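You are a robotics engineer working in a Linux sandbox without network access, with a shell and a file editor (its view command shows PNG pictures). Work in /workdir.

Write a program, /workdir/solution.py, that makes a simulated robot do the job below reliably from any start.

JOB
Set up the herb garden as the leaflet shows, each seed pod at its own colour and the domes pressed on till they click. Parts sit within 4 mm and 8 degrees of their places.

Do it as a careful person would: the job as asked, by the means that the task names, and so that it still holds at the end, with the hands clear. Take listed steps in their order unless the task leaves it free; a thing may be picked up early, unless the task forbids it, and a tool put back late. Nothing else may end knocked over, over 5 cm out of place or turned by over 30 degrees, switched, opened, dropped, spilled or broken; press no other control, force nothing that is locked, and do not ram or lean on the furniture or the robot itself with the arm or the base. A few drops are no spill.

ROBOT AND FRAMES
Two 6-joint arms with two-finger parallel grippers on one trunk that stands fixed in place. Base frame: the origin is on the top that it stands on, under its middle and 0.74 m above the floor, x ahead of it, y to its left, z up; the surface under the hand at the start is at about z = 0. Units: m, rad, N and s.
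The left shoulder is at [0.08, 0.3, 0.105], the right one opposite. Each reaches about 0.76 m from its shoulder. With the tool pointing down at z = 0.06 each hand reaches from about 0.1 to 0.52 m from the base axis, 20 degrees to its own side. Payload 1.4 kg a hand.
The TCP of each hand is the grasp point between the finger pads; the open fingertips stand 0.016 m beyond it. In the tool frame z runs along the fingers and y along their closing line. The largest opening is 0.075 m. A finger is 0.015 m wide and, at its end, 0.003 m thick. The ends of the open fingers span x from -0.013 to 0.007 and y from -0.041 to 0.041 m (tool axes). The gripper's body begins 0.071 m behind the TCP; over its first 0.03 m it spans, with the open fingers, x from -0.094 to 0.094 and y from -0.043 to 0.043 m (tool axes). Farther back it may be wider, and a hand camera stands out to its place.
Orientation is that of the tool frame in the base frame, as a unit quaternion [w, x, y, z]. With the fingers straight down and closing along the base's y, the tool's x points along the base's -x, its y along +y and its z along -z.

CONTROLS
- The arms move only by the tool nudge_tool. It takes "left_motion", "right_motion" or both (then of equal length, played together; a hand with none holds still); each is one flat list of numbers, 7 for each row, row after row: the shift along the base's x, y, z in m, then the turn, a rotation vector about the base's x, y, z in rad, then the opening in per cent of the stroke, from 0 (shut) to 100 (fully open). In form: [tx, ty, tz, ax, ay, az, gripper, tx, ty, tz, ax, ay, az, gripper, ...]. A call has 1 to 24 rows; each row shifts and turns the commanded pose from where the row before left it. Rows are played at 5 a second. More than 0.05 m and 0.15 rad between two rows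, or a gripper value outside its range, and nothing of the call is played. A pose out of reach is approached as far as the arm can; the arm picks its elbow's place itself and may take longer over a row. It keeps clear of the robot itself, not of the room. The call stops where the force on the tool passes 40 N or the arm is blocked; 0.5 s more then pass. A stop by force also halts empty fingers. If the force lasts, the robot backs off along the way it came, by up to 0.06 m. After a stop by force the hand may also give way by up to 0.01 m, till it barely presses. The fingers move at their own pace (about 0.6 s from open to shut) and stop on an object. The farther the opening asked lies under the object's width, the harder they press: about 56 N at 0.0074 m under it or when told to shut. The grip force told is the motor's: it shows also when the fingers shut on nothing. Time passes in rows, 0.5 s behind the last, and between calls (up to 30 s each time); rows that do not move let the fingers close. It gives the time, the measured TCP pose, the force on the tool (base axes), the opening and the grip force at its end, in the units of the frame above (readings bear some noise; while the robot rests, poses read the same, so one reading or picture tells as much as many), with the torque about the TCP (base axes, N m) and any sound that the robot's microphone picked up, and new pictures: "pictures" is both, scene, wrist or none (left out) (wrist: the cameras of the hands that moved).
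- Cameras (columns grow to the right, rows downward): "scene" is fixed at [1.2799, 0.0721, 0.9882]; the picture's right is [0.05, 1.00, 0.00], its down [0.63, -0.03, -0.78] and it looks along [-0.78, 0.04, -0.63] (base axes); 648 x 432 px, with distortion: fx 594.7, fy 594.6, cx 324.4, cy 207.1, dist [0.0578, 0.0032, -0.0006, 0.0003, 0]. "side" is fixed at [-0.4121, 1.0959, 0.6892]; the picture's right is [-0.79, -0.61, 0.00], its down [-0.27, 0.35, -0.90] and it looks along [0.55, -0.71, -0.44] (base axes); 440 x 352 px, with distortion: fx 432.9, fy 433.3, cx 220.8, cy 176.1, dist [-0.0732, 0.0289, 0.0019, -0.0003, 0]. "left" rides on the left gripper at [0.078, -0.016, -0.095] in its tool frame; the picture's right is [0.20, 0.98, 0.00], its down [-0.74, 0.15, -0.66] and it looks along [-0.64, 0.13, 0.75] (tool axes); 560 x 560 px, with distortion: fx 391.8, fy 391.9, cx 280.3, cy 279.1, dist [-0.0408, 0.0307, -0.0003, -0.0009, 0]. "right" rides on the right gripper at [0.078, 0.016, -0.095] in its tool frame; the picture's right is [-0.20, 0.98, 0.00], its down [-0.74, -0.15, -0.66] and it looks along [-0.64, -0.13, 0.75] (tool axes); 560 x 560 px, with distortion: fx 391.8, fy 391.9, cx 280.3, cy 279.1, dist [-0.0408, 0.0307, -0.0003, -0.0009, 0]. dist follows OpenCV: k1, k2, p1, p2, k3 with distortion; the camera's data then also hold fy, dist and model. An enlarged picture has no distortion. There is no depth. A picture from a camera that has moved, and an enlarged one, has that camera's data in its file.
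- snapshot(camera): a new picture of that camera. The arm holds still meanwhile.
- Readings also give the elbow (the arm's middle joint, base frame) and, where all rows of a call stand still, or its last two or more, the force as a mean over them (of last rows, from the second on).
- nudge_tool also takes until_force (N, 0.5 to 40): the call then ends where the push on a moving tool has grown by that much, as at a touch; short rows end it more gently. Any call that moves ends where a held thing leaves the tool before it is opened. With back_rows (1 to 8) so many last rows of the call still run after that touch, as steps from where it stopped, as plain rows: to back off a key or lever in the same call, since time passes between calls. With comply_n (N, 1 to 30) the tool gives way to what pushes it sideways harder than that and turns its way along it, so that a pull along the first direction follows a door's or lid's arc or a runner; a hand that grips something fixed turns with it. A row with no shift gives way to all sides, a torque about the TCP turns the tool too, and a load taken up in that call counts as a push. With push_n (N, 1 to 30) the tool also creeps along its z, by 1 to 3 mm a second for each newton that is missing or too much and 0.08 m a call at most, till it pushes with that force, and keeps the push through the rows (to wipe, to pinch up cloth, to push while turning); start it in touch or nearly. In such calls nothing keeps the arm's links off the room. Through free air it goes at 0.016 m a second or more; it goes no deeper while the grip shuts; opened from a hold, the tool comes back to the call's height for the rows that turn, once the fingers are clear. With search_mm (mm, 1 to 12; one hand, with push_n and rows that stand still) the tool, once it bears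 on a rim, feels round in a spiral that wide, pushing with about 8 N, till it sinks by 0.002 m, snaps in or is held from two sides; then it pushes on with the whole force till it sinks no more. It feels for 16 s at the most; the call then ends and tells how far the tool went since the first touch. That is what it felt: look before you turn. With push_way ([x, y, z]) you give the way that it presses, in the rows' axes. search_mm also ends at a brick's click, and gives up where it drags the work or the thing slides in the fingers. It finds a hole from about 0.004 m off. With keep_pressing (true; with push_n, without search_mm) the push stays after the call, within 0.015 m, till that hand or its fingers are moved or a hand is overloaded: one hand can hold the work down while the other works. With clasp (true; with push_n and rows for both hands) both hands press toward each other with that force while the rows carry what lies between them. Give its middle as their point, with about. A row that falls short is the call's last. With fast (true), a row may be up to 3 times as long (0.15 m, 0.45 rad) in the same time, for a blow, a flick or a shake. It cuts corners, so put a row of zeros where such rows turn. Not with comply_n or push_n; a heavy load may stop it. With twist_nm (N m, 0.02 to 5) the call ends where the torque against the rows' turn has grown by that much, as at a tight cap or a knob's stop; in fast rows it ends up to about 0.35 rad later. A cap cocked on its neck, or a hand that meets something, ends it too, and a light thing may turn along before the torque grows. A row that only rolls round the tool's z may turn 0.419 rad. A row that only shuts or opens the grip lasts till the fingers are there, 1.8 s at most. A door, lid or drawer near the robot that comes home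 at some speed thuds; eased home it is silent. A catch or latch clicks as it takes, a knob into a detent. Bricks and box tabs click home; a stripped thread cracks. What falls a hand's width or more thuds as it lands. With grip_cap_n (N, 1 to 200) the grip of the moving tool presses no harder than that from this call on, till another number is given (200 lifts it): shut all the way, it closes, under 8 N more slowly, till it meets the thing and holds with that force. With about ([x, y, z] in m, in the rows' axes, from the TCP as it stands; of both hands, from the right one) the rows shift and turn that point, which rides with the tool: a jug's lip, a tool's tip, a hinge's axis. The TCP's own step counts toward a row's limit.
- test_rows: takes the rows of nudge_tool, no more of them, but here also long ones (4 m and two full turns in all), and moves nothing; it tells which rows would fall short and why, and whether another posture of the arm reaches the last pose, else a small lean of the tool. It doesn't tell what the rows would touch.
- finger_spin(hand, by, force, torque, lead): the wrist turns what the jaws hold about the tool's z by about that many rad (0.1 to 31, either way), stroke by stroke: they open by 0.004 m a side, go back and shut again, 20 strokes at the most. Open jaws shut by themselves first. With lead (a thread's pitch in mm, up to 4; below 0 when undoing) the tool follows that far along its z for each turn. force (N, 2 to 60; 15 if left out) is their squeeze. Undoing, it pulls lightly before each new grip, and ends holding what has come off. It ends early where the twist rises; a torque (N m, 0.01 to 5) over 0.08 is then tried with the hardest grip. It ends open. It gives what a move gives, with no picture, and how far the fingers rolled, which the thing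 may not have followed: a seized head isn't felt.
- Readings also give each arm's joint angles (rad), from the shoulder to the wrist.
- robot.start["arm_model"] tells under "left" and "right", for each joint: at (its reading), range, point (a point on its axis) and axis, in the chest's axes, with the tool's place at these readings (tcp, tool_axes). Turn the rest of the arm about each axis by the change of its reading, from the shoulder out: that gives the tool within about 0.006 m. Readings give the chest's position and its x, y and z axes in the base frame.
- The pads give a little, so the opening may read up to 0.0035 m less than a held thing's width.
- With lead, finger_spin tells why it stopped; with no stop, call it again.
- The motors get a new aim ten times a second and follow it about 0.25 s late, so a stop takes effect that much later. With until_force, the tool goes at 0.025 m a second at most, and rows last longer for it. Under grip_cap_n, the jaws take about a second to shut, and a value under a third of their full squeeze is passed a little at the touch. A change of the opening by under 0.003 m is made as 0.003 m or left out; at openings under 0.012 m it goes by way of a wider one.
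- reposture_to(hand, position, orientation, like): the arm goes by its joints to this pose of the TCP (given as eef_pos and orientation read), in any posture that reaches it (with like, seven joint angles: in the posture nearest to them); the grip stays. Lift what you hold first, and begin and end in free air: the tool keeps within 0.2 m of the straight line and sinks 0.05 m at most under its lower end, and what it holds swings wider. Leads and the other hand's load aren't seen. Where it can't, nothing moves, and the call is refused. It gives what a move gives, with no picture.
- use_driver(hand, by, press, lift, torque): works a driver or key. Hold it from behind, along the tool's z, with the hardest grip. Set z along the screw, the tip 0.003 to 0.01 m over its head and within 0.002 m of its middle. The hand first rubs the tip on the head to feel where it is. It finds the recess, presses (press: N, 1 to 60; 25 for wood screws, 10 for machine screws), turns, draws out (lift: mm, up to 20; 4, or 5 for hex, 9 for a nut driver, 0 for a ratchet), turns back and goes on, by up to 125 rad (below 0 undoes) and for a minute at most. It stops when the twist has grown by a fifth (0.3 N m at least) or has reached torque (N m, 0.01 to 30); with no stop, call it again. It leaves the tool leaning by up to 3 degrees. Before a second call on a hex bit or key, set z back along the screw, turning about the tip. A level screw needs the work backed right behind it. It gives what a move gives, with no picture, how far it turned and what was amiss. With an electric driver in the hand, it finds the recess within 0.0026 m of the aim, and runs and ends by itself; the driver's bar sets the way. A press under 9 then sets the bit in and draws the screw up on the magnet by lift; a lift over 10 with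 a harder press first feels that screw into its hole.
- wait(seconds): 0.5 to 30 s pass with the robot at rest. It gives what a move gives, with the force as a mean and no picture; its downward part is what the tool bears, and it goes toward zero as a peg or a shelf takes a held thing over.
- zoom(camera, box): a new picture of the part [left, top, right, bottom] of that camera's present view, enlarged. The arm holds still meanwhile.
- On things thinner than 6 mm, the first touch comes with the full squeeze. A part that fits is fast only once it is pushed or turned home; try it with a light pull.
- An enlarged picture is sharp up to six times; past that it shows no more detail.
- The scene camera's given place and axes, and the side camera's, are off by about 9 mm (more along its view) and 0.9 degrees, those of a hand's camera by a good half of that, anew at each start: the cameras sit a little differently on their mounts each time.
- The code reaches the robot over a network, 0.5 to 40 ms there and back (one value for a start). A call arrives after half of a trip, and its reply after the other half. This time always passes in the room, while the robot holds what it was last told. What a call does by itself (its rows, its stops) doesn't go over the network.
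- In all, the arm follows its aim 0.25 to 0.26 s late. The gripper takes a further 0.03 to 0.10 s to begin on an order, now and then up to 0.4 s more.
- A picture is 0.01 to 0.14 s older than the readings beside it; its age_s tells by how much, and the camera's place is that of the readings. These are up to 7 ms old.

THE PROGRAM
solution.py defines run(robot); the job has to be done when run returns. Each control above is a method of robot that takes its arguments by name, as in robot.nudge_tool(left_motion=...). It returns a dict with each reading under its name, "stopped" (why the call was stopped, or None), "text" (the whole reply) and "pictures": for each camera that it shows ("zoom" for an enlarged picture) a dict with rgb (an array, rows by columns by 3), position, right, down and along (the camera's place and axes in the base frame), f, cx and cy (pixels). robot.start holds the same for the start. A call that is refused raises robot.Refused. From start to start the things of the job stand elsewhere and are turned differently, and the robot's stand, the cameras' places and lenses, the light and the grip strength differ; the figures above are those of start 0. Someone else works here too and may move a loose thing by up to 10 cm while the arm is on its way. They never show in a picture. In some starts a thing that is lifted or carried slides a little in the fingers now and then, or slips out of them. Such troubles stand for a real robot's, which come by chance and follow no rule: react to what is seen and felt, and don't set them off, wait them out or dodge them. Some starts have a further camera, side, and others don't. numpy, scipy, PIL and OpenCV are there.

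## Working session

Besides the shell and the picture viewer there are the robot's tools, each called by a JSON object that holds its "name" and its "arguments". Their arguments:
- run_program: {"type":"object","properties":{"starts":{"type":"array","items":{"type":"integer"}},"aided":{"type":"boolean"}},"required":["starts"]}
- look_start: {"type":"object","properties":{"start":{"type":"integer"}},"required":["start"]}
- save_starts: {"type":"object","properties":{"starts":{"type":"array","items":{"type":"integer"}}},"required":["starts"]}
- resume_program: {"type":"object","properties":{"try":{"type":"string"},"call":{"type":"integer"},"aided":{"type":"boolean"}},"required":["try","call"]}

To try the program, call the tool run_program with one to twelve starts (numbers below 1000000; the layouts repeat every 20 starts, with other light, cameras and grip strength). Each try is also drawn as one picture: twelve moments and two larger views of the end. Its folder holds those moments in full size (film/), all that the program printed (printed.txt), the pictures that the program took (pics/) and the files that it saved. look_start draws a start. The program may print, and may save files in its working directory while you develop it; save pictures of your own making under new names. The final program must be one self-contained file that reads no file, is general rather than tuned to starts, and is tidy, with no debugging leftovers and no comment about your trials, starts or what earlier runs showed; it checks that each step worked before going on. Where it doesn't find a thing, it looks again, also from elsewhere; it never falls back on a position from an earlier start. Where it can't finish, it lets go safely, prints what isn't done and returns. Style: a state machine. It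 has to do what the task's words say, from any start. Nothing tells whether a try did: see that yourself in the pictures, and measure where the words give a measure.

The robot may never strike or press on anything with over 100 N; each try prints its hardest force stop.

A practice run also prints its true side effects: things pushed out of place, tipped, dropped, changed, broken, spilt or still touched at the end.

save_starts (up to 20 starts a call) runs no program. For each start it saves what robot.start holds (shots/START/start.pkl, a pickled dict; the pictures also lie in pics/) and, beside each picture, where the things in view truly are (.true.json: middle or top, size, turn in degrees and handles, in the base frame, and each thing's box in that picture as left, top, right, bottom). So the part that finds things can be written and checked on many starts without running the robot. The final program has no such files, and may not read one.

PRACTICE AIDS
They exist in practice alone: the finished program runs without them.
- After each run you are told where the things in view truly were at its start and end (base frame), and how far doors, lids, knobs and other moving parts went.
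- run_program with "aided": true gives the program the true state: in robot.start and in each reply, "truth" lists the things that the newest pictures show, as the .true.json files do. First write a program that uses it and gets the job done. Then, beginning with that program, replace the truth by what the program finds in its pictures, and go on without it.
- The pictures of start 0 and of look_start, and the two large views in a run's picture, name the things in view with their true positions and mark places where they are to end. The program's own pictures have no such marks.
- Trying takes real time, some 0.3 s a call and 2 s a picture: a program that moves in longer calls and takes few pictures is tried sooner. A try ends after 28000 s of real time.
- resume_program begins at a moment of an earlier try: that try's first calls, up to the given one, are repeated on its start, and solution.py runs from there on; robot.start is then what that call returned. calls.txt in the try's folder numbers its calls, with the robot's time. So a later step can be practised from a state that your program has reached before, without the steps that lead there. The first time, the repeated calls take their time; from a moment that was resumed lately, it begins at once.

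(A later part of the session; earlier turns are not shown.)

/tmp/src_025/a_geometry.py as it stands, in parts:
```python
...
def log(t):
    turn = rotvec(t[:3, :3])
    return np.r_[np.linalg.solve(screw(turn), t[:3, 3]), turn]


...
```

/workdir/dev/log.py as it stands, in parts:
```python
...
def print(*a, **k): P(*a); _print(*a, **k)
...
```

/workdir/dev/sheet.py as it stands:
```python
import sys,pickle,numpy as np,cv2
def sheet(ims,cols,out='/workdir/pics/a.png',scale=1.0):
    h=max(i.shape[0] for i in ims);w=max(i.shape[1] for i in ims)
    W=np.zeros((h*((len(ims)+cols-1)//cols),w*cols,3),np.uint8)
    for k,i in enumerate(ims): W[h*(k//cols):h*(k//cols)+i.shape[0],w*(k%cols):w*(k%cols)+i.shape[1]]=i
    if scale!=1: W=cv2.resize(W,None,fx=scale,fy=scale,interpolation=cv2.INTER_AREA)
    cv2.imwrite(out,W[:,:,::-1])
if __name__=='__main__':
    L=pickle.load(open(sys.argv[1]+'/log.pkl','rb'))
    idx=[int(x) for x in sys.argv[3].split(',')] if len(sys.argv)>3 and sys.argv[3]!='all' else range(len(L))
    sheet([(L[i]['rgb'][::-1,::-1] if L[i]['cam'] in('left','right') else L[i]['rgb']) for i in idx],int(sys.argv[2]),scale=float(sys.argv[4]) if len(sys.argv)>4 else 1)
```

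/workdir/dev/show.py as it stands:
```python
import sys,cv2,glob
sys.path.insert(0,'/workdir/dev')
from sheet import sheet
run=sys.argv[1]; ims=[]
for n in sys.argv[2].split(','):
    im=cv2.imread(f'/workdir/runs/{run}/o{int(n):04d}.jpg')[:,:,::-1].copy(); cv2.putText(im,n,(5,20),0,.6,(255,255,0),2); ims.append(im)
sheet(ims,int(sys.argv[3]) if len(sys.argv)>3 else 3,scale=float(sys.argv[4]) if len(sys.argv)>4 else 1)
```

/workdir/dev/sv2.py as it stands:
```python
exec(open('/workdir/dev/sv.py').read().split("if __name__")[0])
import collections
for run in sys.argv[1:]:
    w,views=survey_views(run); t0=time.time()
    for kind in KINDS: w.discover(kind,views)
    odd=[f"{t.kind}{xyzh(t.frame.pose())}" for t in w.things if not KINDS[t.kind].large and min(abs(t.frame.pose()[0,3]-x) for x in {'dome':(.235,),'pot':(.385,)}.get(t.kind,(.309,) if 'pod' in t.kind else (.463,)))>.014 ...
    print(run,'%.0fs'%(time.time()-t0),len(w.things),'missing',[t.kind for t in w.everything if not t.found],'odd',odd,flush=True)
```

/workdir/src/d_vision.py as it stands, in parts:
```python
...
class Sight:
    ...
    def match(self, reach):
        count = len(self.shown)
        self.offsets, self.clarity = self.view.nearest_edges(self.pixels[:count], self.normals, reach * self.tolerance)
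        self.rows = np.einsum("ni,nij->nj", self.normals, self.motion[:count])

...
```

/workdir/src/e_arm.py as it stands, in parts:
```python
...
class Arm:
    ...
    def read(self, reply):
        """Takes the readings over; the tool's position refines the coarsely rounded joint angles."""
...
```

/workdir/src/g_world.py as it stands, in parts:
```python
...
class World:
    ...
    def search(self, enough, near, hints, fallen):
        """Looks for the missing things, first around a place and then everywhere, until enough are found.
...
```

{"name": "run_program", "arguments": {"starts": [0,15,17,9,18,19,3,7]}}

```text
start 0: the program did not end by itself; ended at 61 s after 34 calls; force stops 0; side effects: none; picture: runs/028_start0/film.png
truly, at the start (base frame, m): herb garden tank middle [0.32, 0.151, 0.053], turned -92.0 degrees; water pump middle [0.463, -0.06, 0.043], turned -90.0 degrees; growing deck middle [0.314, 0.4, 0.03], turned -1.0 degrees; water gauge middle [0.463, -0.15, 0.039], turned -90.0 degrees; net pot middle [0.385, -0.042, 0.033], turned -90.0 degrees; basil seed pod middle [0.309, -0.166, 0.036], turned -90.0 degrees; net pot middle [0.385, -0.104, 0.033], turned -90.0 degrees; thyme seed pod middle [0.309, -0.042, 0.036], turned -90.0 degrees; net pot middle [0.385, -0.166, 0.033], turned -90.0 degrees; dill seed pod middle [0.309, -0.228, 0.036], turned -90.0 degrees; net pot middle [0.385, -0.228, 0.033], turned -90.0 degrees; chive seed pod middle [0.309, -0.104, 0.036], turned -90.0 degrees; lamp post middle [0.463, -0.228, 0.077], turned -90.0 degrees; grow lamp middle [0.316, 0.534, 0.033], turned 179.0 degrees; pod dome middle [0.235, -0.042, 0.037], turned -90.0 degrees; pod dome middle [0.235, -0.104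, 0.037], turned -90.0 degrees
truly, at the end (base frame, m): herb garden tank middle [0.32, 0.151, 0.053], turned -92.0 degrees; water pump middle [0.463, -0.06, 0.043], turned -90.0 degrees; growing deck middle [0.314, 0.4, 0.03], turned -1.0 degrees; water gauge middle [0.463, -0.15, 0.039], turned -90.0 degrees; net pot middle [0.385, -0.042, 0.033], turned -90.0 degrees; basil seed pod middle [0.309, -0.166, 0.036], turned -90.0 degrees; net pot middle [0.385, -0.104, 0.033], turned -90.0 degrees; thyme seed pod middle [0.309, -0.042, 0.036], turned -90.0 degrees; net pot middle [0.385, -0.166, 0.033], turned -90.0 degrees; dill seed pod middle [0.309, -0.228, 0.036], turned -90.0 degrees; net pot middle [0.385, -0.228, 0.033], turned -90.0 degrees; chive seed pod middle [0.309, -0.104, 0.036], turned -90.0 degrees; lamp post middle [0.463, -0.228, 0.077], turned -90.0 degrees; grow lamp middle [0.316, 0.534, 0.033], turned 179.0 degrees; pod dome middle [0.235, -0.042, 0.037], turned -90.0 degrees; pod dome middle [0.235, -0.104, 0.037], turned -90.0 degrees

start 15: the program ran to its end; ended at 1671 s after 1047 calls; force stops 0; side effects: none; picture: runs/028_start15/film.png
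truly, at the start (base frame, m): herb garden tank middle [0.312, 0.158, 0.053], turned -89.0 degrees; water pump middle [0.463, -0.06, 0.043], turned -90.0 degrees; growing deck middle [0.324, 0.385, 0.03], turned 0.0 degrees; water gauge middle [0.463, -0.15, 0.039], turned -90.0 degrees; net pot middle [0.385, -0.042, 0.033], turned -90.0 degrees; basil seed pod middle [0.309, -0.166, 0.036], turned -90.0 degrees; net pot middle [0.385, -0.104, 0.033], turned -90.0 degrees; thyme seed pod middle [0.309, -0.042, 0.036], turned -90.0 degrees; net pot middle [0.385, -0.166, 0.033], turned -90.0 degrees; dill seed pod middle [0.309, -0.228, 0.036], turned -90.0 degrees; net pot middle [0.385, -0.228, 0.033], turned -90.0 degrees; chive seed pod middle [0.309, -0.104, 0.036], turned -90.0 degrees; lamp post middle [0.463, -0.228, 0.077], turned -90.0 degrees; grow lamp middle [0.324, 0.519, 0.033], turned -180.0 degrees; pod dome middle [0.235, -0.042, 0.037], turned -90.0 degrees; pod dome middle [0.235, -0.104, 0.037], turned -90.0 degrees
truly, at the end (base frame, m): herb garden tank middle [0.312, 0.158, 0.053], turned -89.0 degrees; water pump middle [0.324, 0.222, 0.036], turned -88.0 degrees; growing deck middle [0.297, 0.157, 0.08], turned -89.0 degrees; water gauge middle [0.33, 0.072, 0.057], turned -120.0 degrees; net pot middle [0.28, 0.253, 0.059], turned -90.0 degrees; basil seed pod middle [0.278, 0.253, 0.066], turned -53.0 degrees; net pot middle [0.281, 0.19, 0.059], turned -66.0 degrees; thyme seed pod middle [0.281, 0.19, 0.066], turned -61.0 degrees; net pot middle [0.282, 0.124, 0.059], turned -78.0 degrees; dill seed pod middle [0.281, 0.124, 0.066], turned -42.0 degrees; net pot middle [0.282, 0.061, 0.059], turned -30.0 degrees; chive seed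 pod middle [0.282, 0.061, 0.066], turned -79.0 degrees; lamp post middle [0.37, 0.159, 0.138], turned 91.0 degrees; grow lamp middle [0.323, 0.519, 0.033], turned -180.0 degrees; pod dome middle [0.28, 0.253, 0.097], turned -45.0 degrees; pod dome middle [0.281, 0.19, 0.097], turned -91.0 degrees
Not done: lamp

start 17: the program ran to its end; ended at 1695 s after 1095 calls; force stops 0; side effects: none; picture: runs/028_start17/film.png
truly, at the start (base frame, m): herb garden tank middle [0.361, 0.162, 0.053], turned -88.0 degrees; water pump middle [0.463, -0.06, 0.043], turned -90.0 degrees; growing deck middle [0.325, 0.398, 0.03], turned -1.0 degrees; water gauge middle [0.463, -0.15, 0.039], turned -90.0 degrees; net pot middle [0.385, -0.042, 0.033], turned -90.0 degrees; basil seed pod middle [0.309, -0.166, 0.036], turned -90.0 degrees; net pot middle [0.385, -0.104, 0.033], turned -90.0 degrees; thyme seed pod middle [0.309, -0.042, 0.036], turned -90.0 degrees; net pot middle [0.385, -0.166, 0.033], turned -90.0 degrees; dill seed pod middle [0.309, -0.228, 0.036], turned -90.0 degrees; net pot middle [0.385, -0.228, 0.033], turned -90.0 degrees; chive seed pod middle [0.309, -0.104, 0.036], turned -90.0 degrees; lamp post middle [0.463, -0.228, 0.077], turned -90.0 degrees; grow lamp middle [0.328, 0.533, 0.033], turned 179.0 degrees; pod dome middle [0.235, -0.042, 0.037], turned -90.0 degrees; pod dome middle [0.235, -0.104, 0.037], turned -90.0 degrees
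truly, at the end (base frame, m): herb garden tank middle [0.361, 0.162, 0.053], turned -88.0 degrees; water pump middle [0.372, 0.226, 0.036], turned -88.0 degrees; growing deck middle [0.346, 0.161, 0.08], turned -88.0 degrees; water gauge middle [0.38, 0.077, 0.057], turned -44.0 degrees; net pot middle [0.327, 0.256, 0.059], turned -96.0 degrees; basil seed pod middle [0.326, 0.256, 0.066], turned -28.0 degrees; net pot middle [0.329, 0.192, 0.059], turned -59.0 degrees; thyme seed pod middle [0.328, 0.192, 0.066], turned -61.0 degrees; net pot middle [0.33, 0.128, 0.059], turned -67.0 degrees; dill seed pod middle [0.329, 0.128, 0.066], turned -45.0 degrees; net pot middle [0.332, 0.066, 0.059], turned -45.0 degrees; chive seed pod middle [0.332, 0.066, 0.066], turned -61.0 degrees; lamp post middle [0.418, 0.164, 0.138], turned 91.0 degrees; grow lamp middle [0.327, 0.532, 0.033], turned 179.0 degrees; pod dome middle [0.327, 0.256, 0.097], turned -43.0 degrees; pod dome middle [0.329, 0.192, 0.097], turned -74.0 degrees
Not done: lamp

start 9: the program ran to its end; ended at 1737 s after 1079 calls; force stops 0; side effects: none; picture: runs/028_start9/film.png
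truly, at the start (base frame, m): herb garden tank middle [0.319, 0.155, 0.053], turned -86.0 degrees; water pump middle [0.463, -0.06, 0.043], turned -90.0 degrees; growing deck middle [0.327, 0.39, 0.03], turned 2.0 degrees; water gauge middle [0.463, -0.15, 0.039], turned -90.0 degrees; net pot middle [0.385, -0.042, 0.033], turned -90.0 degrees; basil seed pod middle [0.309, -0.166, 0.036], turned -90.0 degrees; net pot middle [0.385, -0.104, 0.033], turned -90.0 degrees; thyme seed pod middle [0.309, -0.042, 0.036], turned -90.0 degrees; net pot middle [0.385, -0.166, 0.033], turned -90.0 degrees; dill seed pod middle [0.309, -0.228, 0.036], turned -90.0 degrees; net pot middle [0.385, -0.228, 0.033], turned -90.0 degrees; chive seed pod middle [0.309, -0.104, 0.036], turned -90.0 degrees; lamp post middle [0.463, -0.228, 0.077], turned -90.0 degrees; grow lamp middle [0.324, 0.525, 0.033], turned -178.0 degrees; pod dome middle [0.235, -0.042, 0.037], turned -90.0 degrees; pod dome middle [0.235, -0.104, 0.037], turned -90.0 degrees
truly, at the end (base frame, m): herb garden tank middle [0.319, 0.155, 0.053], turned -86.0 degrees; water pump middle [0.327, 0.22, 0.036], turned -86.0 degrees; growing deck middle [0.305, 0.154, 0.08], turned -86.0 degrees; water gauge middle [0.342, 0.071, 0.057], turned -116.0 degrees; net pot middle [0.281, 0.249, 0.059], turned -82.0 degrees; basil seed pod middle [0.281, 0.249, 0.066], turned -46.0 degrees; net pot middle [0.287, 0.185, 0.059], turned -67.0 degrees; thyme seed pod middle [0.287, 0.184, 0.066], turned -58.0 degrees; net pot middle [0.291, 0.12, 0.059], turned -69.0 degrees; net pot middle [0.297, 0.056, 0.059], turned -36.0 degrees; chive seed pod middle [0.295, 0.056, 0.066], turned -74.0 degrees; lamp post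 middle [0.377, 0.16, 0.138], turned 93.0 degrees; grow lamp middle [0.323, 0.524, 0.033], turned -178.0 degrees; pod dome middle [0.281, 0.249, 0.097], turned -26.0 degrees; pod dome middle [0.287, 0.185, 0.097], turned -53.0 degrees; pod dome middle [0.291, 0.12, 0.097], turned -118.0 degrees
Not done: lamp

start 18: the program ran to its end; ended at 1769 s after 970 calls; force stops 0; side effects: none; picture: runs/028_start18/film.png
truly, at the start (base frame, m): herb garden tank middle [0.365, 0.159, 0.053], turned -96.0 degrees; water pump middle [0.463, -0.06, 0.043], turned -90.0 degrees; growing deck middle [0.323, 0.409, 0.03], turned -3.0 degrees; water gauge middle [0.463, -0.15, 0.039], turned -90.0 degrees; net pot middle [0.385, -0.042, 0.033], turned -90.0 degrees; basil seed pod middle [0.309, -0.166, 0.036], turned -90.0 degrees; net pot middle [0.385, -0.104, 0.033], turned -90.0 degrees; thyme seed pod middle [0.309, -0.042, 0.036], turned -90.0 degrees; net pot middle [0.385, -0.166, 0.033], turned -90.0 degrees; dill seed pod middle [0.309, -0.228, 0.036], turned -90.0 degrees; net pot middle [0.385, -0.228, 0.033], turned -90.0 degrees; chive seed pod middle [0.309, -0.104, 0.036], turned -90.0 degrees; lamp post middle [0.463, -0.228, 0.077], turned -90.0 degrees; grow lamp middle [0.33, 0.543, 0.033], turned 177.0 degrees; pod dome middle [0.235, -0.042, 0.037], turned -90.0 degrees; pod dome middle [0.235, -0.104, 0.037], turned -90.0 degrees
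truly, at the end (base frame, m): herb garden tank middle [0.365, 0.159, 0.053], turned -96.0 degrees; growing deck middle [0.351, 0.16, 0.08], turned -96.0 degrees; water gauge middle [0.372, 0.072, 0.057], turned -82.0 degrees; net pot middle [0.345, 0.256, 0.059], turned -32.0 degrees; basil seed pod middle [0.344, 0.256, 0.066], turned -39.0 degrees; net pot middle [0.339, 0.194, 0.059], turned -64.0 degrees; thyme seed pod middle [0.337, 0.194, 0.066], turned -55.0 degrees; net pot middle [0.332, 0.129, 0.059], turned -50.0 degrees; dill seed pod middle [0.331, 0.129, 0.066], turned -49.0 degrees; net pot middle [0.324, 0.065, 0.059], turned -35.0 degrees; chive seed pod middle [0.324, 0.066, 0.066], turned -71.0 degrees; lamp post middle [0.463, -0.228, 0.077], turned -90.0 degrees; grow lamp middle [0.33, 0.543, 0.033], turned 177.0 degrees; pod dome middle [0.345, 0.256, 0.097], turned -51.0 degrees; pod dome middle [0.339, 0.194, 0.097], turned -82.0 degrees; pod dome middle [0.332, 0.129, 0.097], turned -143.0 degrees
Not done: dome, post, lamp

start 19: the program ran to its end; ended at 1722 s after 1090 calls; force stops 0; side effects: none; picture: runs/028_start19/film.png
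truly, at the start (base frame, m): herb garden tank middle [0.343, 0.156, 0.053], turned -89.0 degrees; water pump middle [0.463, -0.06, 0.043], turned -90.0 degrees; growing deck middle [0.304, 0.391, 0.03], turned -7.0 degrees; water gauge middle [0.463, -0.15, 0.039], turned -90.0 degrees; net pot middle [0.385, -0.042, 0.033], turned -90.0 degrees; basil seed pod middle [0.309, -0.166, 0.036], turned -90.0 degrees; net pot middle [0.385, -0.104, 0.033], turned -90.0 degrees; thyme seed pod middle [0.309, -0.042, 0.036], turned -90.0 degrees; net pot middle [0.385, -0.166, 0.033], turned -90.0 degrees; dill seed pod middle [0.309, -0.228, 0.036], turned -90.0 degrees; net pot middle [0.385, -0.228, 0.033], turned -90.0 degrees; chive seed pod middle [0.309, -0.104, 0.036], turned -90.0 degrees; lamp post middle [0.463, -0.228, 0.077], turned -90.0 degrees; grow lamp middle [0.321, 0.524, 0.033], turned 173.0 degrees; pod dome middle [0.235, -0.042, 0.037], turned -90.0 degrees; pod dome middle [0.235, -0.104, 0.037], turned -90.0 degrees
truly, at the end (base frame, m): herb garden tank middle [0.343, 0.156, 0.053], turned -89.0 degrees; water pump middle [0.355, 0.219, 0.036], turned -89.0 degrees; growing deck middle [0.329, 0.155, 0.08], turned -89.0 degrees; water gauge middle [0.362, 0.071, 0.057], turned -122.0 degrees; net pot middle [0.311, 0.249, 0.059], turned -16.0 degrees; basil seed pod middle [0.31, 0.249, 0.066], turned -50.0 degrees; net pot middle [0.311, 0.186, 0.059], turned -74.0 degrees; thyme seed pod middle [0.31, 0.186, 0.066], turned -59.0 degrees; net pot middle [0.313, 0.122, 0.059], turned -73.0 degrees; dill seed pod middle [0.313, 0.123, 0.066], turned -37.0 degrees; net pot middle [0.315, 0.057, 0.059], turned -44.0 degrees; chive seed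 pod middle [0.314, 0.057, 0.066], turned -77.0 degrees; lamp post middle [0.401, 0.157, 0.138], turned 91.0 degrees; grow lamp middle [0.32, 0.525, 0.033], turned 173.0 degrees; pod dome middle [0.311, 0.249, 0.097], turned -57.0 degrees; pod dome middle [0.311, 0.186, 0.097], turned -89.0 degrees
Not done: lamp

start 3: the program ran to its end; ended at 1750 s after 1082 calls; force stops 0; side effects: none; picture: runs/028_start3/film.png
truly, at the start (base frame, m): herb garden tank middle [0.33, 0.153, 0.053], turned -92.0 degrees; water pump middle [0.463, -0.06, 0.043], turned -90.0 degrees; growing deck middle [0.317, 0.369, 0.03], turned 1.0 degrees; water gauge middle [0.463, -0.15, 0.039], turned -90.0 degrees; net pot middle [0.385, -0.042, 0.033], turned -90.0 degrees; basil seed pod middle [0.309, -0.166, 0.036], turned -90.0 degrees; net pot middle [0.385, -0.104, 0.033], turned -90.0 degrees; thyme seed pod middle [0.309, -0.042, 0.036], turned -90.0 degrees; net pot middle [0.385, -0.166, 0.033], turned -90.0 degrees; dill seed pod middle [0.309, -0.228, 0.036], turned -90.0 degrees; net pot middle [0.385, -0.228, 0.033], turned -90.0 degrees; chive seed pod middle [0.309, -0.104, 0.036], turned -90.0 degrees; lamp post middle [0.463, -0.228, 0.077], turned -90.0 degrees; grow lamp middle [0.316, 0.503, 0.033], turned -179.0 degrees; pod dome middle [0.235, -0.042, 0.037], turned -90.0 degrees; pod dome middle [0.235, -0.104, 0.037], turned -90.0 degrees
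truly, at the end (base frame, m): herb garden tank middle [0.33, 0.153, 0.053], turned -92.0 degrees; water pump middle [0.345, 0.217, 0.036], turned -92.0 degrees; growing deck middle [0.316, 0.153, 0.08], turned -92.0 degrees; water gauge middle [0.344, 0.067, 0.057], turned -124.0 degrees; net pot middle [0.303, 0.248, 0.059], turned -94.0 degrees; basil seed pod middle [0.304, 0.248, 0.066], turned -51.0 degrees; net pot middle [0.301, 0.186, 0.059], turned -54.0 degrees; thyme seed pod middle [0.3, 0.187, 0.066], turned -52.0 degrees; net pot middle [0.299, 0.121, 0.059], turned -89.0 degrees; dill seed pod middle [0.298, 0.12, 0.066], turned -49.0 degrees; net pot middle [0.296, 0.057, 0.059], turned -39.0 degrees; chive seed pod middle [0.296, 0.058, 0.066], turned -79.0 degrees; lamp post middle [0.388, 0.151, 0.138], turned 88.0 degrees; grow lamp middle [0.272, 0.463, 0.033], turned 127.0 degrees; pod dome middle [0.303, 0.248, 0.097], turned -64.0 degrees; pod dome middle [0.301, 0.186, 0.097], turned -93.0 degrees
Not done: lamp

start 7: the program ran to its end; ended at 1644 s after 1032 calls; force stops 0; side effects: none; picture: runs/028_start7/film.png
truly, at the start (base frame, m): herb garden tank middle [0.349, 0.16, 0.053], turned -90.0 degrees; water pump middle [0.463, -0.06, 0.043], turned -90.0 degrees; growing deck middle [0.325, 0.407, 0.03], turned 2.0 degrees; water gauge middle [0.463, -0.15, 0.039], turned -90.0 degrees; net pot middle [0.385, -0.042, 0.033], turned -90.0 degrees; basil seed pod middle [0.309, -0.166, 0.036], turned -90.0 degrees; net pot middle [0.385, -0.104, 0.033], turned -90.0 degrees; thyme seed pod middle [0.309, -0.042, 0.036], turned -90.0 degrees; net pot middle [0.385, -0.166, 0.033], turned -90.0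 degrees; dill seed pod middle [0.309, -0.228, 0.036], turned -90.0 degrees; net pot middle [0.385, -0.228, 0.033], turned -90.0 degrees; chive seed pod middle [0.309, -0.104, 0.036], turned -90.0 degrees; lamp post middle [0.463, -0.228, 0.077], turned -90.0 degrees; grow lamp middle [0.32, 0.541, 0.033], turned -178.0 degrees; pod dome middle [0.235, -0.042, 0.037], turned -90.0 degrees; pod dome middle [0.235, -0.104, 0.037], turned -90.0 degrees
truly, at the end (base frame, m): herb garden tank middle [0.349, 0.16, 0.053], turned -90.0 degrees; water pump middle [0.362, 0.223, 0.036], turned -89.0 degrees; growing deck middle [0.335, 0.159, 0.08], turned -90.0 degrees; water gauge middle [0.365, 0.074, 0.057], turned -65.0 degrees; net pot middle [0.318, 0.254, 0.059], turned -90.0 degrees; basil seed pod middle [0.317, 0.254, 0.066], turned -48.0 degrees; net pot middle [0.318, 0.19, 0.059], turned -73.0 degrees; thyme seed pod middle [0.317, 0.19, 0.066], turned -61.0 degrees; net pot middle [0.318, 0.126, 0.059], turned -72.0 degrees; dill seed pod middle [0.318, 0.127, 0.066], turned -42.0 degrees; net pot middle [0.318, 0.064, 0.059], turned -13.0 degrees; chive seed pod middle [0.318, 0.064, 0.066], turned -76.0 degrees; lamp post middle [0.407, 0.16, 0.138], turned 89.0 degrees; grow lamp middle [0.316, 0.541, 0.033], turned -177.0 degrees; pod dome middle [0.318, 0.254, 0.097], turned -45.0 degrees; pod dome middle [0.318, 0.19, 0.097], turned -59.0 degrees
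Not done: lamp
```

```bash
cd /workdir; cat runs/028_start0/printed.txt | tail -15; for s in 15 3; do echo == $s; awk '/^REACH.*lamp/{f=1} f' runs/028_start$s/log.txt | grep -v "^settle\|^@\|^#" | cut -c1-150 | head -24; done
```

```text
== 15
REACH n=795 t=1282 lamp
GRASP n=801 t=1294 lamp
CARRY n=806 t=1298 lamp
ALIGN n=811 t=1317 lamp
INSERT n=823 t=1325 lamp
CARRY n=831 t=1334 lamp
ALIGN n=836 t=1353 lamp
INSERT n=850 t=1365 lamp
CARRY n=867 t=1389 lamp
ALIGN n=872 t=1408 lamp
INSERT n=881 t=1413 lamp
CARRY n=889 t=1422 lamp
ALIGN n=894 t=1440 lamp
INSERT n=903 t=1446 lamp
CARRY n=911 t=1454 lamp
ALIGN n=916 t=1473 lamp
INSERT n=921 t=1475 lamp
CARRY n=929 t=1483 lamp
ALIGN n=934 t=1502 lamp
INSERT n=942 t=1506 lamp
CARRY n=950 t=1514 lamp
ALIGN n=955 t=1533 lamp
INSERT n=963 t=1537 lamp
CARRY n=971 t=1545 lamp
== 3
REACH n=792 t=1278 lamp
RECOVER n=797 t=1289 lamp !! Unseen ['lamp']
FIND n=799 t=1293 lamp
adopt lamp scan [306. 384. 16. -0. -0. -88.]
CHOOSE n=805 t=1302
plan left STAGE cost 3.4 tilt 1 az 92>32 (-45, 0, 3.5) from [305. 384. 15.]
REACH n=805 t=1302 lamp
GRASP n=812 t=1311 lamp
CARRY n=817 t=1316 lamp
ALIGN n=820 t=1324 lamp
INSERT n=823 t=1326 lamp
RELEASE n=825 t=1330 lamp
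CHECK n=828 t=1334 lamp
CHOOSE n=829 t=1334
plan left cost 4.7 tilt 30 az 32>-3 (-45, 0, 3.5) from [265. 404. 17.]
REACH n=829 t=1334 lamp
GRASP n=837 t=1345 lamp
CARRY n=843 t=1350 lamp
ALIGN n=848 t=1368 lamp
INSERT n=860 t=1376 lamp
CARRY n=868 t=1385 lamp
ALIGN n=873 t=1405 lamp
INSERT n=881 t=1409 lamp
CARRY n=889 t=1418 lamp
```

```bash
cd /workdir; cat > dev/sum.py <<'E'
import sys,glob,re,collections
for f in sorted(glob.glob(f'/workdir/runs/{sys.argv[1]}*/log.txt'),key=lambda f:int(re.search(r'start(\d+)',f)[1])):
    out=[];cur=None;seq=''
    def flush():
        if cur and seq not in('RGCAIrk','RGCAIrkPk'): out.append(f'{cur}@{n0}:{seq}')
    for l in open(f):
        m=re.match(r'([A-Z]+) n=(\d+) t=\d+ ?([^!\n]*)(!! (\w+) (.*))?',l)
        if not m or m[1] in('CHOOSE','SURVEY','FINISH'): continue
        k=m[3].strip()
        if k!=cur or (m[1]=='REACH' and re.search(r'Irk(Pk)*$',seq) and k in('pot','dome')): flush(); cur,seq,n0=k,'',m[2]
        seq+=dict(REACH='R',GRASP='G',CARRY='C',ALIGN='A',INSERT='I',RELEASE='r',CHECK='k',PRESS='P',FIND='f').get(m[1]) or f"[{m[5]}{re.sub(r'[^a-z]','',m[6])}]"
    flush(); T=open(f).read()
    print(f.split('/')[-2],' '.join(out),'|',(re.findall(r'(Not done.*|set up)',T) or ['??'])[0])
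E
python dev/sum.py 028
```

```text
028_start0  | ??
028_start3 yellow pod@361:RGCAIrkRGCAIrk dome@487:RGCAIrkPkPkPk post@711:RG[Blocked]fRGCAIrkRGCAIrk lamp@792:R[Unseenlamp]fRGCAIrkRGCAICAICAICAICAICAICAICAICAICC[Blocked]fC[Blocked]fC[Blocked]fC | Not done: lamp
028_start7 gauge@109:RGCAIrk[Unseengauge]fRGCAIrk post@682:RG[Blocked]fRGCAIrkRGCAIrkPk lamp@775:RGCAICAICAICAICAICAICAICAICAICAICCAIrk | Not done: lamp
028_start9 deck@102:RG[Slipped]fRGCAIrk post@731:RG[Blocked]fRGCAIrkRGCAIrk lamp@810:RGCAICAICAICAICAICAICAICAICAICAICCAIrk | Not done: lamp
028_start15 pot@252:RGCAICAICAICA[Unseenpot]CAIrk dome@667:RGCAIrk[Unseendome]fkPk post@712:RG[Blocked]fRGCAIrkRGCAIrk lamp@795:RGCAICAICAICAICAICAICAICAICAICAICCAIrk | Not done: lamp
028_start17 yellow pod@399:RGCAIrk[Unseenyellowpod]fRGCAIrk dome@626:RGCAICAIrk[Unseendome]fkPkRGCAIrkPk post@752:RGCAIrkRGCAIrk lamp@816:RGCAICAICAICAICAICAICAICAICAICAICCAIrk | Not done: lamp
028_start18 pump@36:RGC[Slipped]fRGCAIrkPk yellow pod@466:RGCAIrk[Unseenyellowpod]fRG[Blocked]fk dome@715:RGCA[Unseenpot]CAIrk pot@747:fk dome@755:RGCAICAIrk[Unseendome]fR[Unseendome]fR[Unseendome]fR[Unseendome]fR[Unseendome]fR[Unseendome] | Not done: dome, post, lamp
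028_start19 gauge@106:RGCCAIrkRGCCAIrkRGCAIrk yellow pod@431:RGCAIrkP[Unseenyellowpod]fk dome@659:RGCAICAIrkPk post@728:RGCAIrkRGCAIrk lamp@785:RGCAICA[Unseenpost]CAIrk post@841:fk lamp@856:RGCAICAICAICAICAICAICAICAICCAIrk | Not done: lamp
```

```bash
cd /workdir; free -m; cat runs/028_start0/log.txt | tail -3; tail -3 runs/028_start0/calls.txt | cut -c1-200; ls runs/028_start0; awk '/^REACH.*lamp/{f=1} f' runs/028_start15/log.txt | cut -c1-170 | head -48
```

```text
               total        used        free      shared  buff/cache   available
Mem:            3984         305        3751          13         102        3679
Swap:              0           0           0
SURVEY n=0 t=0 tank
32 58.1 s snapshot
33 60.9 s nudge_tool
34 60.9 s snapshot
calls.txt
film
film.png
log.txt
mot.txt
pics
printed.txt
solution.py
REACH n=795 t=1282 lamp
@799 lamp:79/8 hand [-1.3 1.7 37.1 0.2 -0.4 -0.4]
@801 lamp:75/6 hand [-0.9 -0.5 -0.4 0.3 -0.2 -0.2]
GRASP n=801 t=1294 lamp
#803 grip_c=40 F [0 1 0] w 27.5 g 33 z 35.8
@804 lamp:69/7 hand [-1.2 0. -1.6 0.5 -0.2 0.2]
@806 lamp:74/6 hand [-1.2 0. -1.7 0.5 -0.1 0.3]
CARRY n=806 t=1298 lamp
ALIGN n=811 t=1317 lamp
@812 lamp:81/6 hand [-1.1 0.1 -1.7 0.4 -0.1 0.2] seat [ 1.5 -2.8 39.6 0.1 0.2 0.6]
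@813 tank:76/4 lamp:72/6 hand [-1.2 0.1 -1.7 0.5 -0. 0.3] seat [ 1.8 -2.9 39.8 0.1 0.7 1. ]
settle [0.4]
@815 lamp:81/6 hand [-1.2 0.1 -1.7 0.4 -0. 0.3] seat [-1.2 -0. 39. 0.1 0. 0. ]
@816 tank:76/4 lamp:69/6 hand [-1.2 0.1 -1.7 0.5 -0. 0.3] seat [-1. -0.1 39.1 0.1 0.2 0.2]
@818 lamp:84/6 hand [-1.1 0.1 -1.7 0.4 -0.1 0.3] seat [ 1.2 1.1 23.3 -0. 0. -0.5]
@819 tank:75/4 lamp:74/6 hand [-1.2 0.1 -1.7 0.4 -0.1 0.3] seat [ 1.2 1. 23.4 -0. 0.1 -0.4]
settle [0.7 0.4]
@822 lamp:84/6 hand [-1.1 0.1 -1.7 0.4 -0.1 0.3] seat [-0.4 -0. 23.6 -0.1 0.2 0.2]
@823 tank:75/4 lamp:74/6 hand [-1.1 0.1 -1.7 0.4 -0.1 0.3] seat [-0.1 -0. 23.3 -0.1 0.1 0.2]
INSERT n=823 t=1325 lamp
#824 until_=12 F [ 4 -2 2] w 27.5 g 33 z 214.3
@825 lamp:89/6 hand [-1.1 0. -1.7 0.5 -0.1 0.3] seat [ 0.9 0.4 2.4 0.1 0.1 -0.3]
@826 tank:68/4 lamp:77/6 hand [-1.2 0. -1.7 0.5 -0.1 0.3] seat [-0. 0.5 2.4 0. 0.1 -0.3]
#827 push_n=10 F [2 0 8] w 27.5 g 33 z 199.3
@828 lamp:53/7 hand [-5.1 5.9 3.8 0.1 5.1 0.4] seat [ -7.8 -5.9 -15.9 0.9 -0.7 -0.4]
@829 tank:66/4 lamp:69/5 hand [-4. 3.3 -1.1 0.9 5.8 0.7] seat [ -3.8 -3.7 -11.9 1.4 -1.5 -1.1]
CARRY n=831 t=1334 lamp
ALIGN n=836 t=1353 lamp
@837 lamp:32/7 hand [-1.9 7. -0.8 1. 6.4 -1. ] seat [ 6.6 -0.7 40.1 1.8 -0.9 0.6]
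@838 tank:77/4 lamp:62/6 hand [-2.2 6.9 -0.5 1. 6.2 -0.8] seat [ 5.1 -0.6 38.7 1.1 0.1 0.2]
settle [0.6]
@840 !lamp:28/7 hand [-2.2 6.9 -0.5 1. 6.2 -0.8] seat [ 0.3 -0.4 38. -0.1 -0.1 -0.1]
@841 tank:80/4 lamp:68/6 hand [-2.1 6.8 -0.6 1. 6.1 -0.8] seat [ 0.2 -0.2 37.7 -0.3 0. 0. ]
@843 lamp:51/7 hand [-1.6 2.7 -2.4 0.7 5.3 0.6] seat [ 2.6 2.7 24.5 -0.8 0.7 -1. ]
@844 tank:78/4 lamp:65/6 hand [-1.5 2.8 -2.5 0.6 5.4 0.4] seat [ 2.5 2.8 24.4 -0.6 0.3 -0.4]
settle [1.2 1. 1.3 0.8]
@849 lamp:54/7 hand [-1.8 2.7 -2.2 0.6 5.4 0.5] seat [-0.8 -0.3 24.8 -0.2 -0.3 -0.1]
@850 tank:77/4 lamp:67/6 hand [-1.8 2.8 -2.2 0.6 5.4 0.5] seat [-1.2 -0.3 24.7 -0. -0.4 0.2]
INSERT n=850 t=1365 lamp
#851 until_=12 F [4 0 6] w 27.5 g 33 z 229.1
@852 lamp:55/7 hand [-2.7 2.8 -1.8 0.5 8.1 0.9] seat [-1.5 0.5 17.3 1.1 0.4 -0.2]
@853 tank:78/4 lamp:67/6 hand [-2.6 2.9 -1.9 0.5 8.1 0.7] seat [-0.8 0.6 17.7 1.4 0.5 0.3]
#855 until_=12 !! stopped in row 4 (left hand): the force on the tool changed by as much as was asked; the commanded pose now lies on the row's line, as far along as the 
@857 lamp:55/6 hand [-2.7 1.6 -1.9 0.7 8.5 1.2] seat [ 0. 0.5 17.9 0.8 1.7 -0.8]
@858 tank:78/4 lamp:70/6 hand [-2.7 1.6 -1.9 0.7 8.6 1.1] seat [-0.7 1.7 17.5 0.8 1.2 -0.4]
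#860 until_=12 F [ 4 -2 2] w 27.5 g 33 z 211.2
@861 lamp:84/6 hand [-2.8 -0. -1.7 0. 8.7 0.5] seat [ 0.8 1.4 0.3 -0.5 -0.6 0.5]
@862 tank:74/4 lamp:71/5 hand [-2.8 0.1 -1.7 0. 8.7 0.5] seat [ 0.6 0.8 0.7 -0.5 -1. 0.6]
```

```bash
cd /workdir; python dev/show.py 028_start15 823,826,829,828,862,825 3 0.9; awk '/^REACH.*lamp/{f=1} f' runs/028_start15/log.txt | sed -n 49,56p | cut -c1-170; /usr/bin/time -v python dev/sv2.py 028_start15 2>&1 | grep "028\|Maximum res"; awk '/^INSERT.*lamp/{n++} n>=2' runs/026_start17/log.txt | cut -c1-150 | head -24
```

```text
#863 push_n=10 F [ 1 -1 10] w 27.5 g 33 z 201.0
@864 lamp:81/6 hand [-3.1 -0. -1.7 -0. 10.4 0.5] seat [ -1.8 0.6 -10.8 0.5 1.1 0.5]
@865 tank:74/4 lamp:73/5 hand [-3.2 0. -1.7 -0. 10.4 0.4] seat [-0.9 -0.5 -9.8 0.7 1.3 0.5]
CARRY n=867 t=1389 lamp
ALIGN n=872 t=1408 lamp
@873 lamp:39/6 hand [-1.9 -0.8 1.3 0.9 13.8 1.5] seat [ 2.9 -0.1 40.9 -0.1 -3.4 -1.9]
@874 tank:75/4 lamp:66/7 hand [-2.8 1.6 -1.1 0.2 10.6 0.3] seat [ 2.5 -1.7 41.1 0.3 -0.3 -0.5]
settle [4.7 1.5]
INSERT n=825 t=1337 lamp
#826 until_=12 F [ 2 -2 2] w 27.6 g 39 z 208.8
@827 lamp:95/4 hand [-0.1 0. 1. 0.3 -0.1 0.2] seat [-0.2 0.7 3.5 -0.2 0. 0.1]
@828 tank:77/4 lamp:74/6 hand [-0.1 0. 1.1 0.3 -0.1 0.2] seat [ 0.7 0.3 3.3 -0.1 0.1 0.1]
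#829 push_n=10 F [ 0 -2 9] w 27.6 g 40 z 192.5
@830 lamp:96/4 hand [-0.2 -0. 1. 0.2 0.2 0.2] seat [ -0.2 1.6 -10.2 -1.3 -2.1 0.3]
@831 tank:79/4 lamp:68/6 hand [-0.2 0. 1. 0.3 0.3 0.2] seat [ 0.6 1.5 -10.3 -1.3 -1.6 0.4]
CARRY n=833 t=1345 lamp
ALIGN n=838 t=1364 lamp
@839 lamp:94/4 hand [-0.2 -0. 1. 0.1 0.3 0.1] seat [ 1.7 -1.4 37.8 0.3 0.4 -0.1]
@840 tank:79/4 lamp:70/6 hand [-0.2 0. 1. 0.2 0.3 0.1] seat [-0.3 1. 38. -0.2 -0.5 0.5]
@842 lamp:93/4 hand [-0.2 0. 1.1 0.2 0.3 0.1] seat [-1.5 -0.1 24.4 0.2 -0. -0.3]
@843 tank:78/4 lamp:73/6 hand [-0.2 0. 1.1 0.2 0.3 0.1] seat [-1.6 -0.3 24.4 0.2 -0.1 -0.2]
settle [1. 1.2 0.3]
@847 lamp:92/4 hand [-0.2 0. 1.1 0.1 0.3 0.1] seat [ 0.2 -0.3 23.1 -0. 0.2 -0.1]
@848 tank:80/4 lamp:73/6 hand [-0.2 0. 1.1 0.2 0.3 0.1] seat [-0. -0.5 22.9 -0. 0.2 0. ]
INSERT n=848 t=1372 lamp
#849 until_=12 F [ 4 -2 1] w 27.6 g 39 z 208.1
@850 lamp:95/4 hand [-0.2 -0. 1. 0.1 0.3 0.1] seat [-0.4 -0.7 2.8 -0.2 -0.3 0.2]
@851 tank:69/4 lamp:73/6 hand [-0.2 0. 1. 0.2 0.2 0.2] seat [-0.2 -1.1 2.7 -0.3 -0.3 0.1]
#852 push_n=10 F [ 0 -1 9] w 27.6 g 39 z 192.3
@853 lamp:94/4 hand [-0.3 -0. 1. 0.1 0.7 0.1] seat [ -0.8 0.7 -10.2 -1.2 -2.4 0.7]
@854 tank:82/4 lamp:67/6 hand [-0.3 -0. 1. 0.1 0.7 0. ] seat [ 0.3 0.6 -9.7 -1.2 -2. 0.9]
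CARRY n=856 t=1380 lamp
```

View /workdir/pics/a.png

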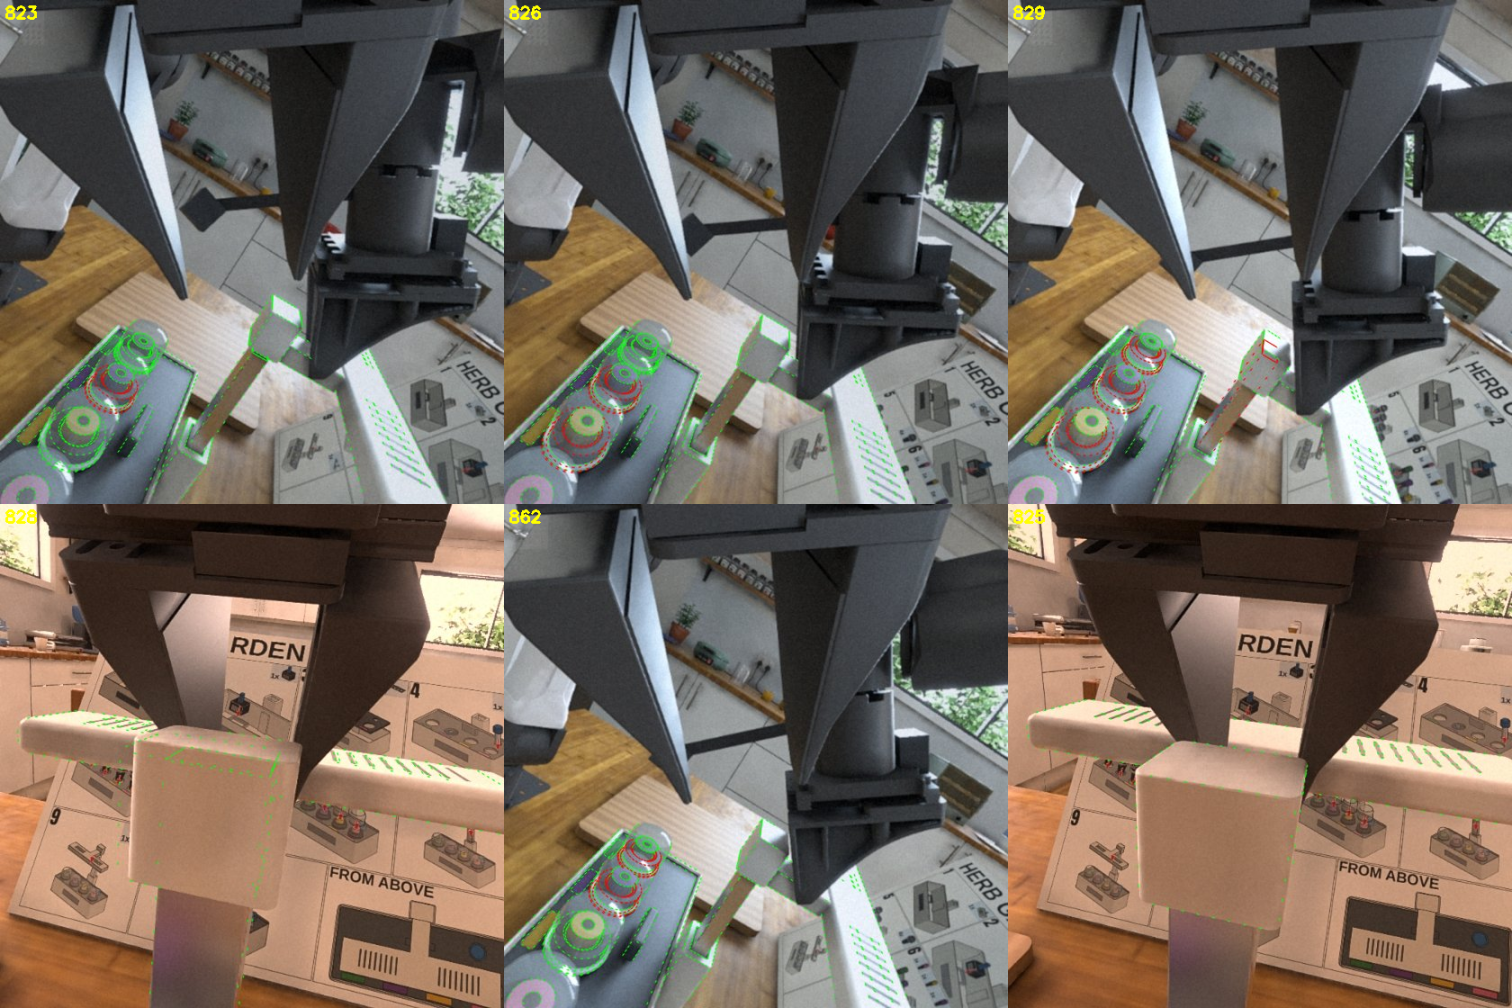

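```bash
cd /workdir; tail -22 runs/026_start17/log.txt | cut -c1-150; echo; tail -14 runs/025_start16/log.txt | cut -c1-150; grep -l "lamp" start0/pics/*.json shots/0/pics/*.true.json 2>/dev/null | head; python - <<'E'
import json,glob
f=sorted(glob.glob('/workdir/shots/0/pics/*.true.json'))[0]
d=json.load(open(f)); d=d if isinstance(d,list) else d.get('things',d)
for t in d:
    if any(k in str(t)[:80] for k in('lamp','tank')): print(t)
E
```

```text
@886 tank:80/4 lamp:76/6 hand [-0.4 -0.1 1. -0.1 1.1 -0. ] seat [ 0.6 0.1 37.1 -0.2 0.1 -0.3]
@888 lamp:94/4 hand [-0.4 -0.1 0.9 -0.1 1.1 -0. ] seat [-2.4 0.2 27.9 -0.5 -0.4 -0. ]
@889 tank:76/4 lamp:78/6 hand [-0.4 -0. 1. -0.1 1.1 -0. ] seat [-2.3 0.5 27.7 -0.5 -0.5 0.1]
settle [0.3]
@891 lamp:95/4 hand [-0.4 -0. 1. -0.1 1.1 -0. ] seat [ 0. -0. 23.9 0.2 -0. -0.1]
@892 tank:77/4 lamp:75/6 hand [-0.4 -0. 1. -0.1 1.1 -0. ] seat [ 0.1 0.6 24.1 0.1 -0.1 -0. ]
INSERT n=892 t=1437 lamp
#893 until_=12 F [ 4 -1 3] w 27.6 g 40 z 209.0
@894 lamp:95/4 hand [-0.4 -0.1 1. -0.1 1.1 -0. ] seat [-0.2 -0.7 4.2 0. -0.5 -0.1]
@895 tank:74/4 lamp:77/6 hand [-0.5 -0. 1. -0.1 1.1 -0. ] seat [-0. -0.6 4.4 -0.1 -0.7 -0.1]
#896 push_n=10 F [ 1 0 10] w 27.6 g 39 z 200.7
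@897 lamp:94/4 hand [-0.5 -0.1 1. -0.2 1.5 -0.1] seat [-0.6 -0.2 -0.9 -1.5 -3. 0.6]
@898 tank:70/4 lamp:66/6 hand [-0.5 -0.1 1. -0.1 1.5 -0.1] seat [ 0.4 -0.4 -0.4 -1.5 -2.7 0.7]
RELEASE n=898 t=1443 lamp
CHECK n=902 t=1448 lamp
@903 lamp:92/6 hand [ 4.4 -1.6 46.2 -1.6 -0. -1.6] seat [ 0.1 0.8 -1.5 0.1 -2.6 2.5]
@904 tank:74/5 lamp:81/7 hand [ 4.4 -1.6 46.2 -1.6 -0.1 -1.6] seat [-0.2 -0. -1.8 0.1 -2.6 2.3]
CHOOSE n=904 t=1448
FINISH n=904 t=1448 lamp
The herb garden is set up.
labels [[106, 0, 0, 0], [2, 189, 0, 2], [5, 0, 235, 0], [0, 4, 0, 223]]
real 2329

@918 tank:76/2 lamp:78/4 hand [-2.8 -1.3 -2.8 -2.1 2.5 -1.1] seat [-0. 0.6 20.1 -0. -0.1 -0. ]
INSERT n=918 t=1553 lamp
#919 until_=12 F [ 2 -1 2] w 27.8 g 39 z 218.0
@920 tank:78/1 lamp:78/4 hand [-2.9 -1.2 -2.7 -1.9 2.4 -0.9] seat [ 2.4 -0.7 5.9 -0.6 -1.1 0.2]
#921 push_n=10 F [-1 -1 10] w 27.8 g 39 z 210.8
@922 tank:78/1 lamp:80/3 hand [-2.9 -1.2 -2.7 -1.8 2.6 -0.9] seat [ 1.2 0.9 1.2 -2. -3.4 1.1]
RELEASE n=922 t=1558 lamp
CHECK n=926 t=1564 lamp
@927 lamp:67/7 hand [-0.1 0.1 34.6 -2.1 0.7 -1.7] seat [ 0.5 0.1 -1.8 -0.9 -2.2 1.2]
CHOOSE n=927 t=1564
FINISH n=927 t=1564 lamp
The herb garden is set up.
labels [[151, 0, 0, 0], [0, 241, 0, 14], [5, 0, 282, 0], [0, 1, 0, 215]]
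real 2215
shots/0/pics/000_left.true.json
shots/0/pics/000_right.true.json
shots/0/pics/000_scene.true.json
shots/0/pics/000_side.true.json
{'name': 'herb garden tank', 'centre': [0.32, 0.151, 0.053], 'size': [0.266, 0.143, 0.105], 'yaw': -92.0, 'tilt': 0, 'foot_top_z': [0.0, 0.105], 'box': [-4, -5, 282, 119]}
{'name': 'lamp post', 'centre': [0.463, -0.228, 0.077], 'size': [0.024, 0.014, 0.145], 'yaw': -90.0, 'tilt': 0, 'foot_top_z': [0.004, 0.149]}
{'name': 'grow lamp', 'centre': [0.316, 0.534, 0.033], 'size': [0.236, 0.125, 0.034], 'yaw': 179.0, 'tilt': 0, 'foot_top_z': [0.016, 0.05]}
```

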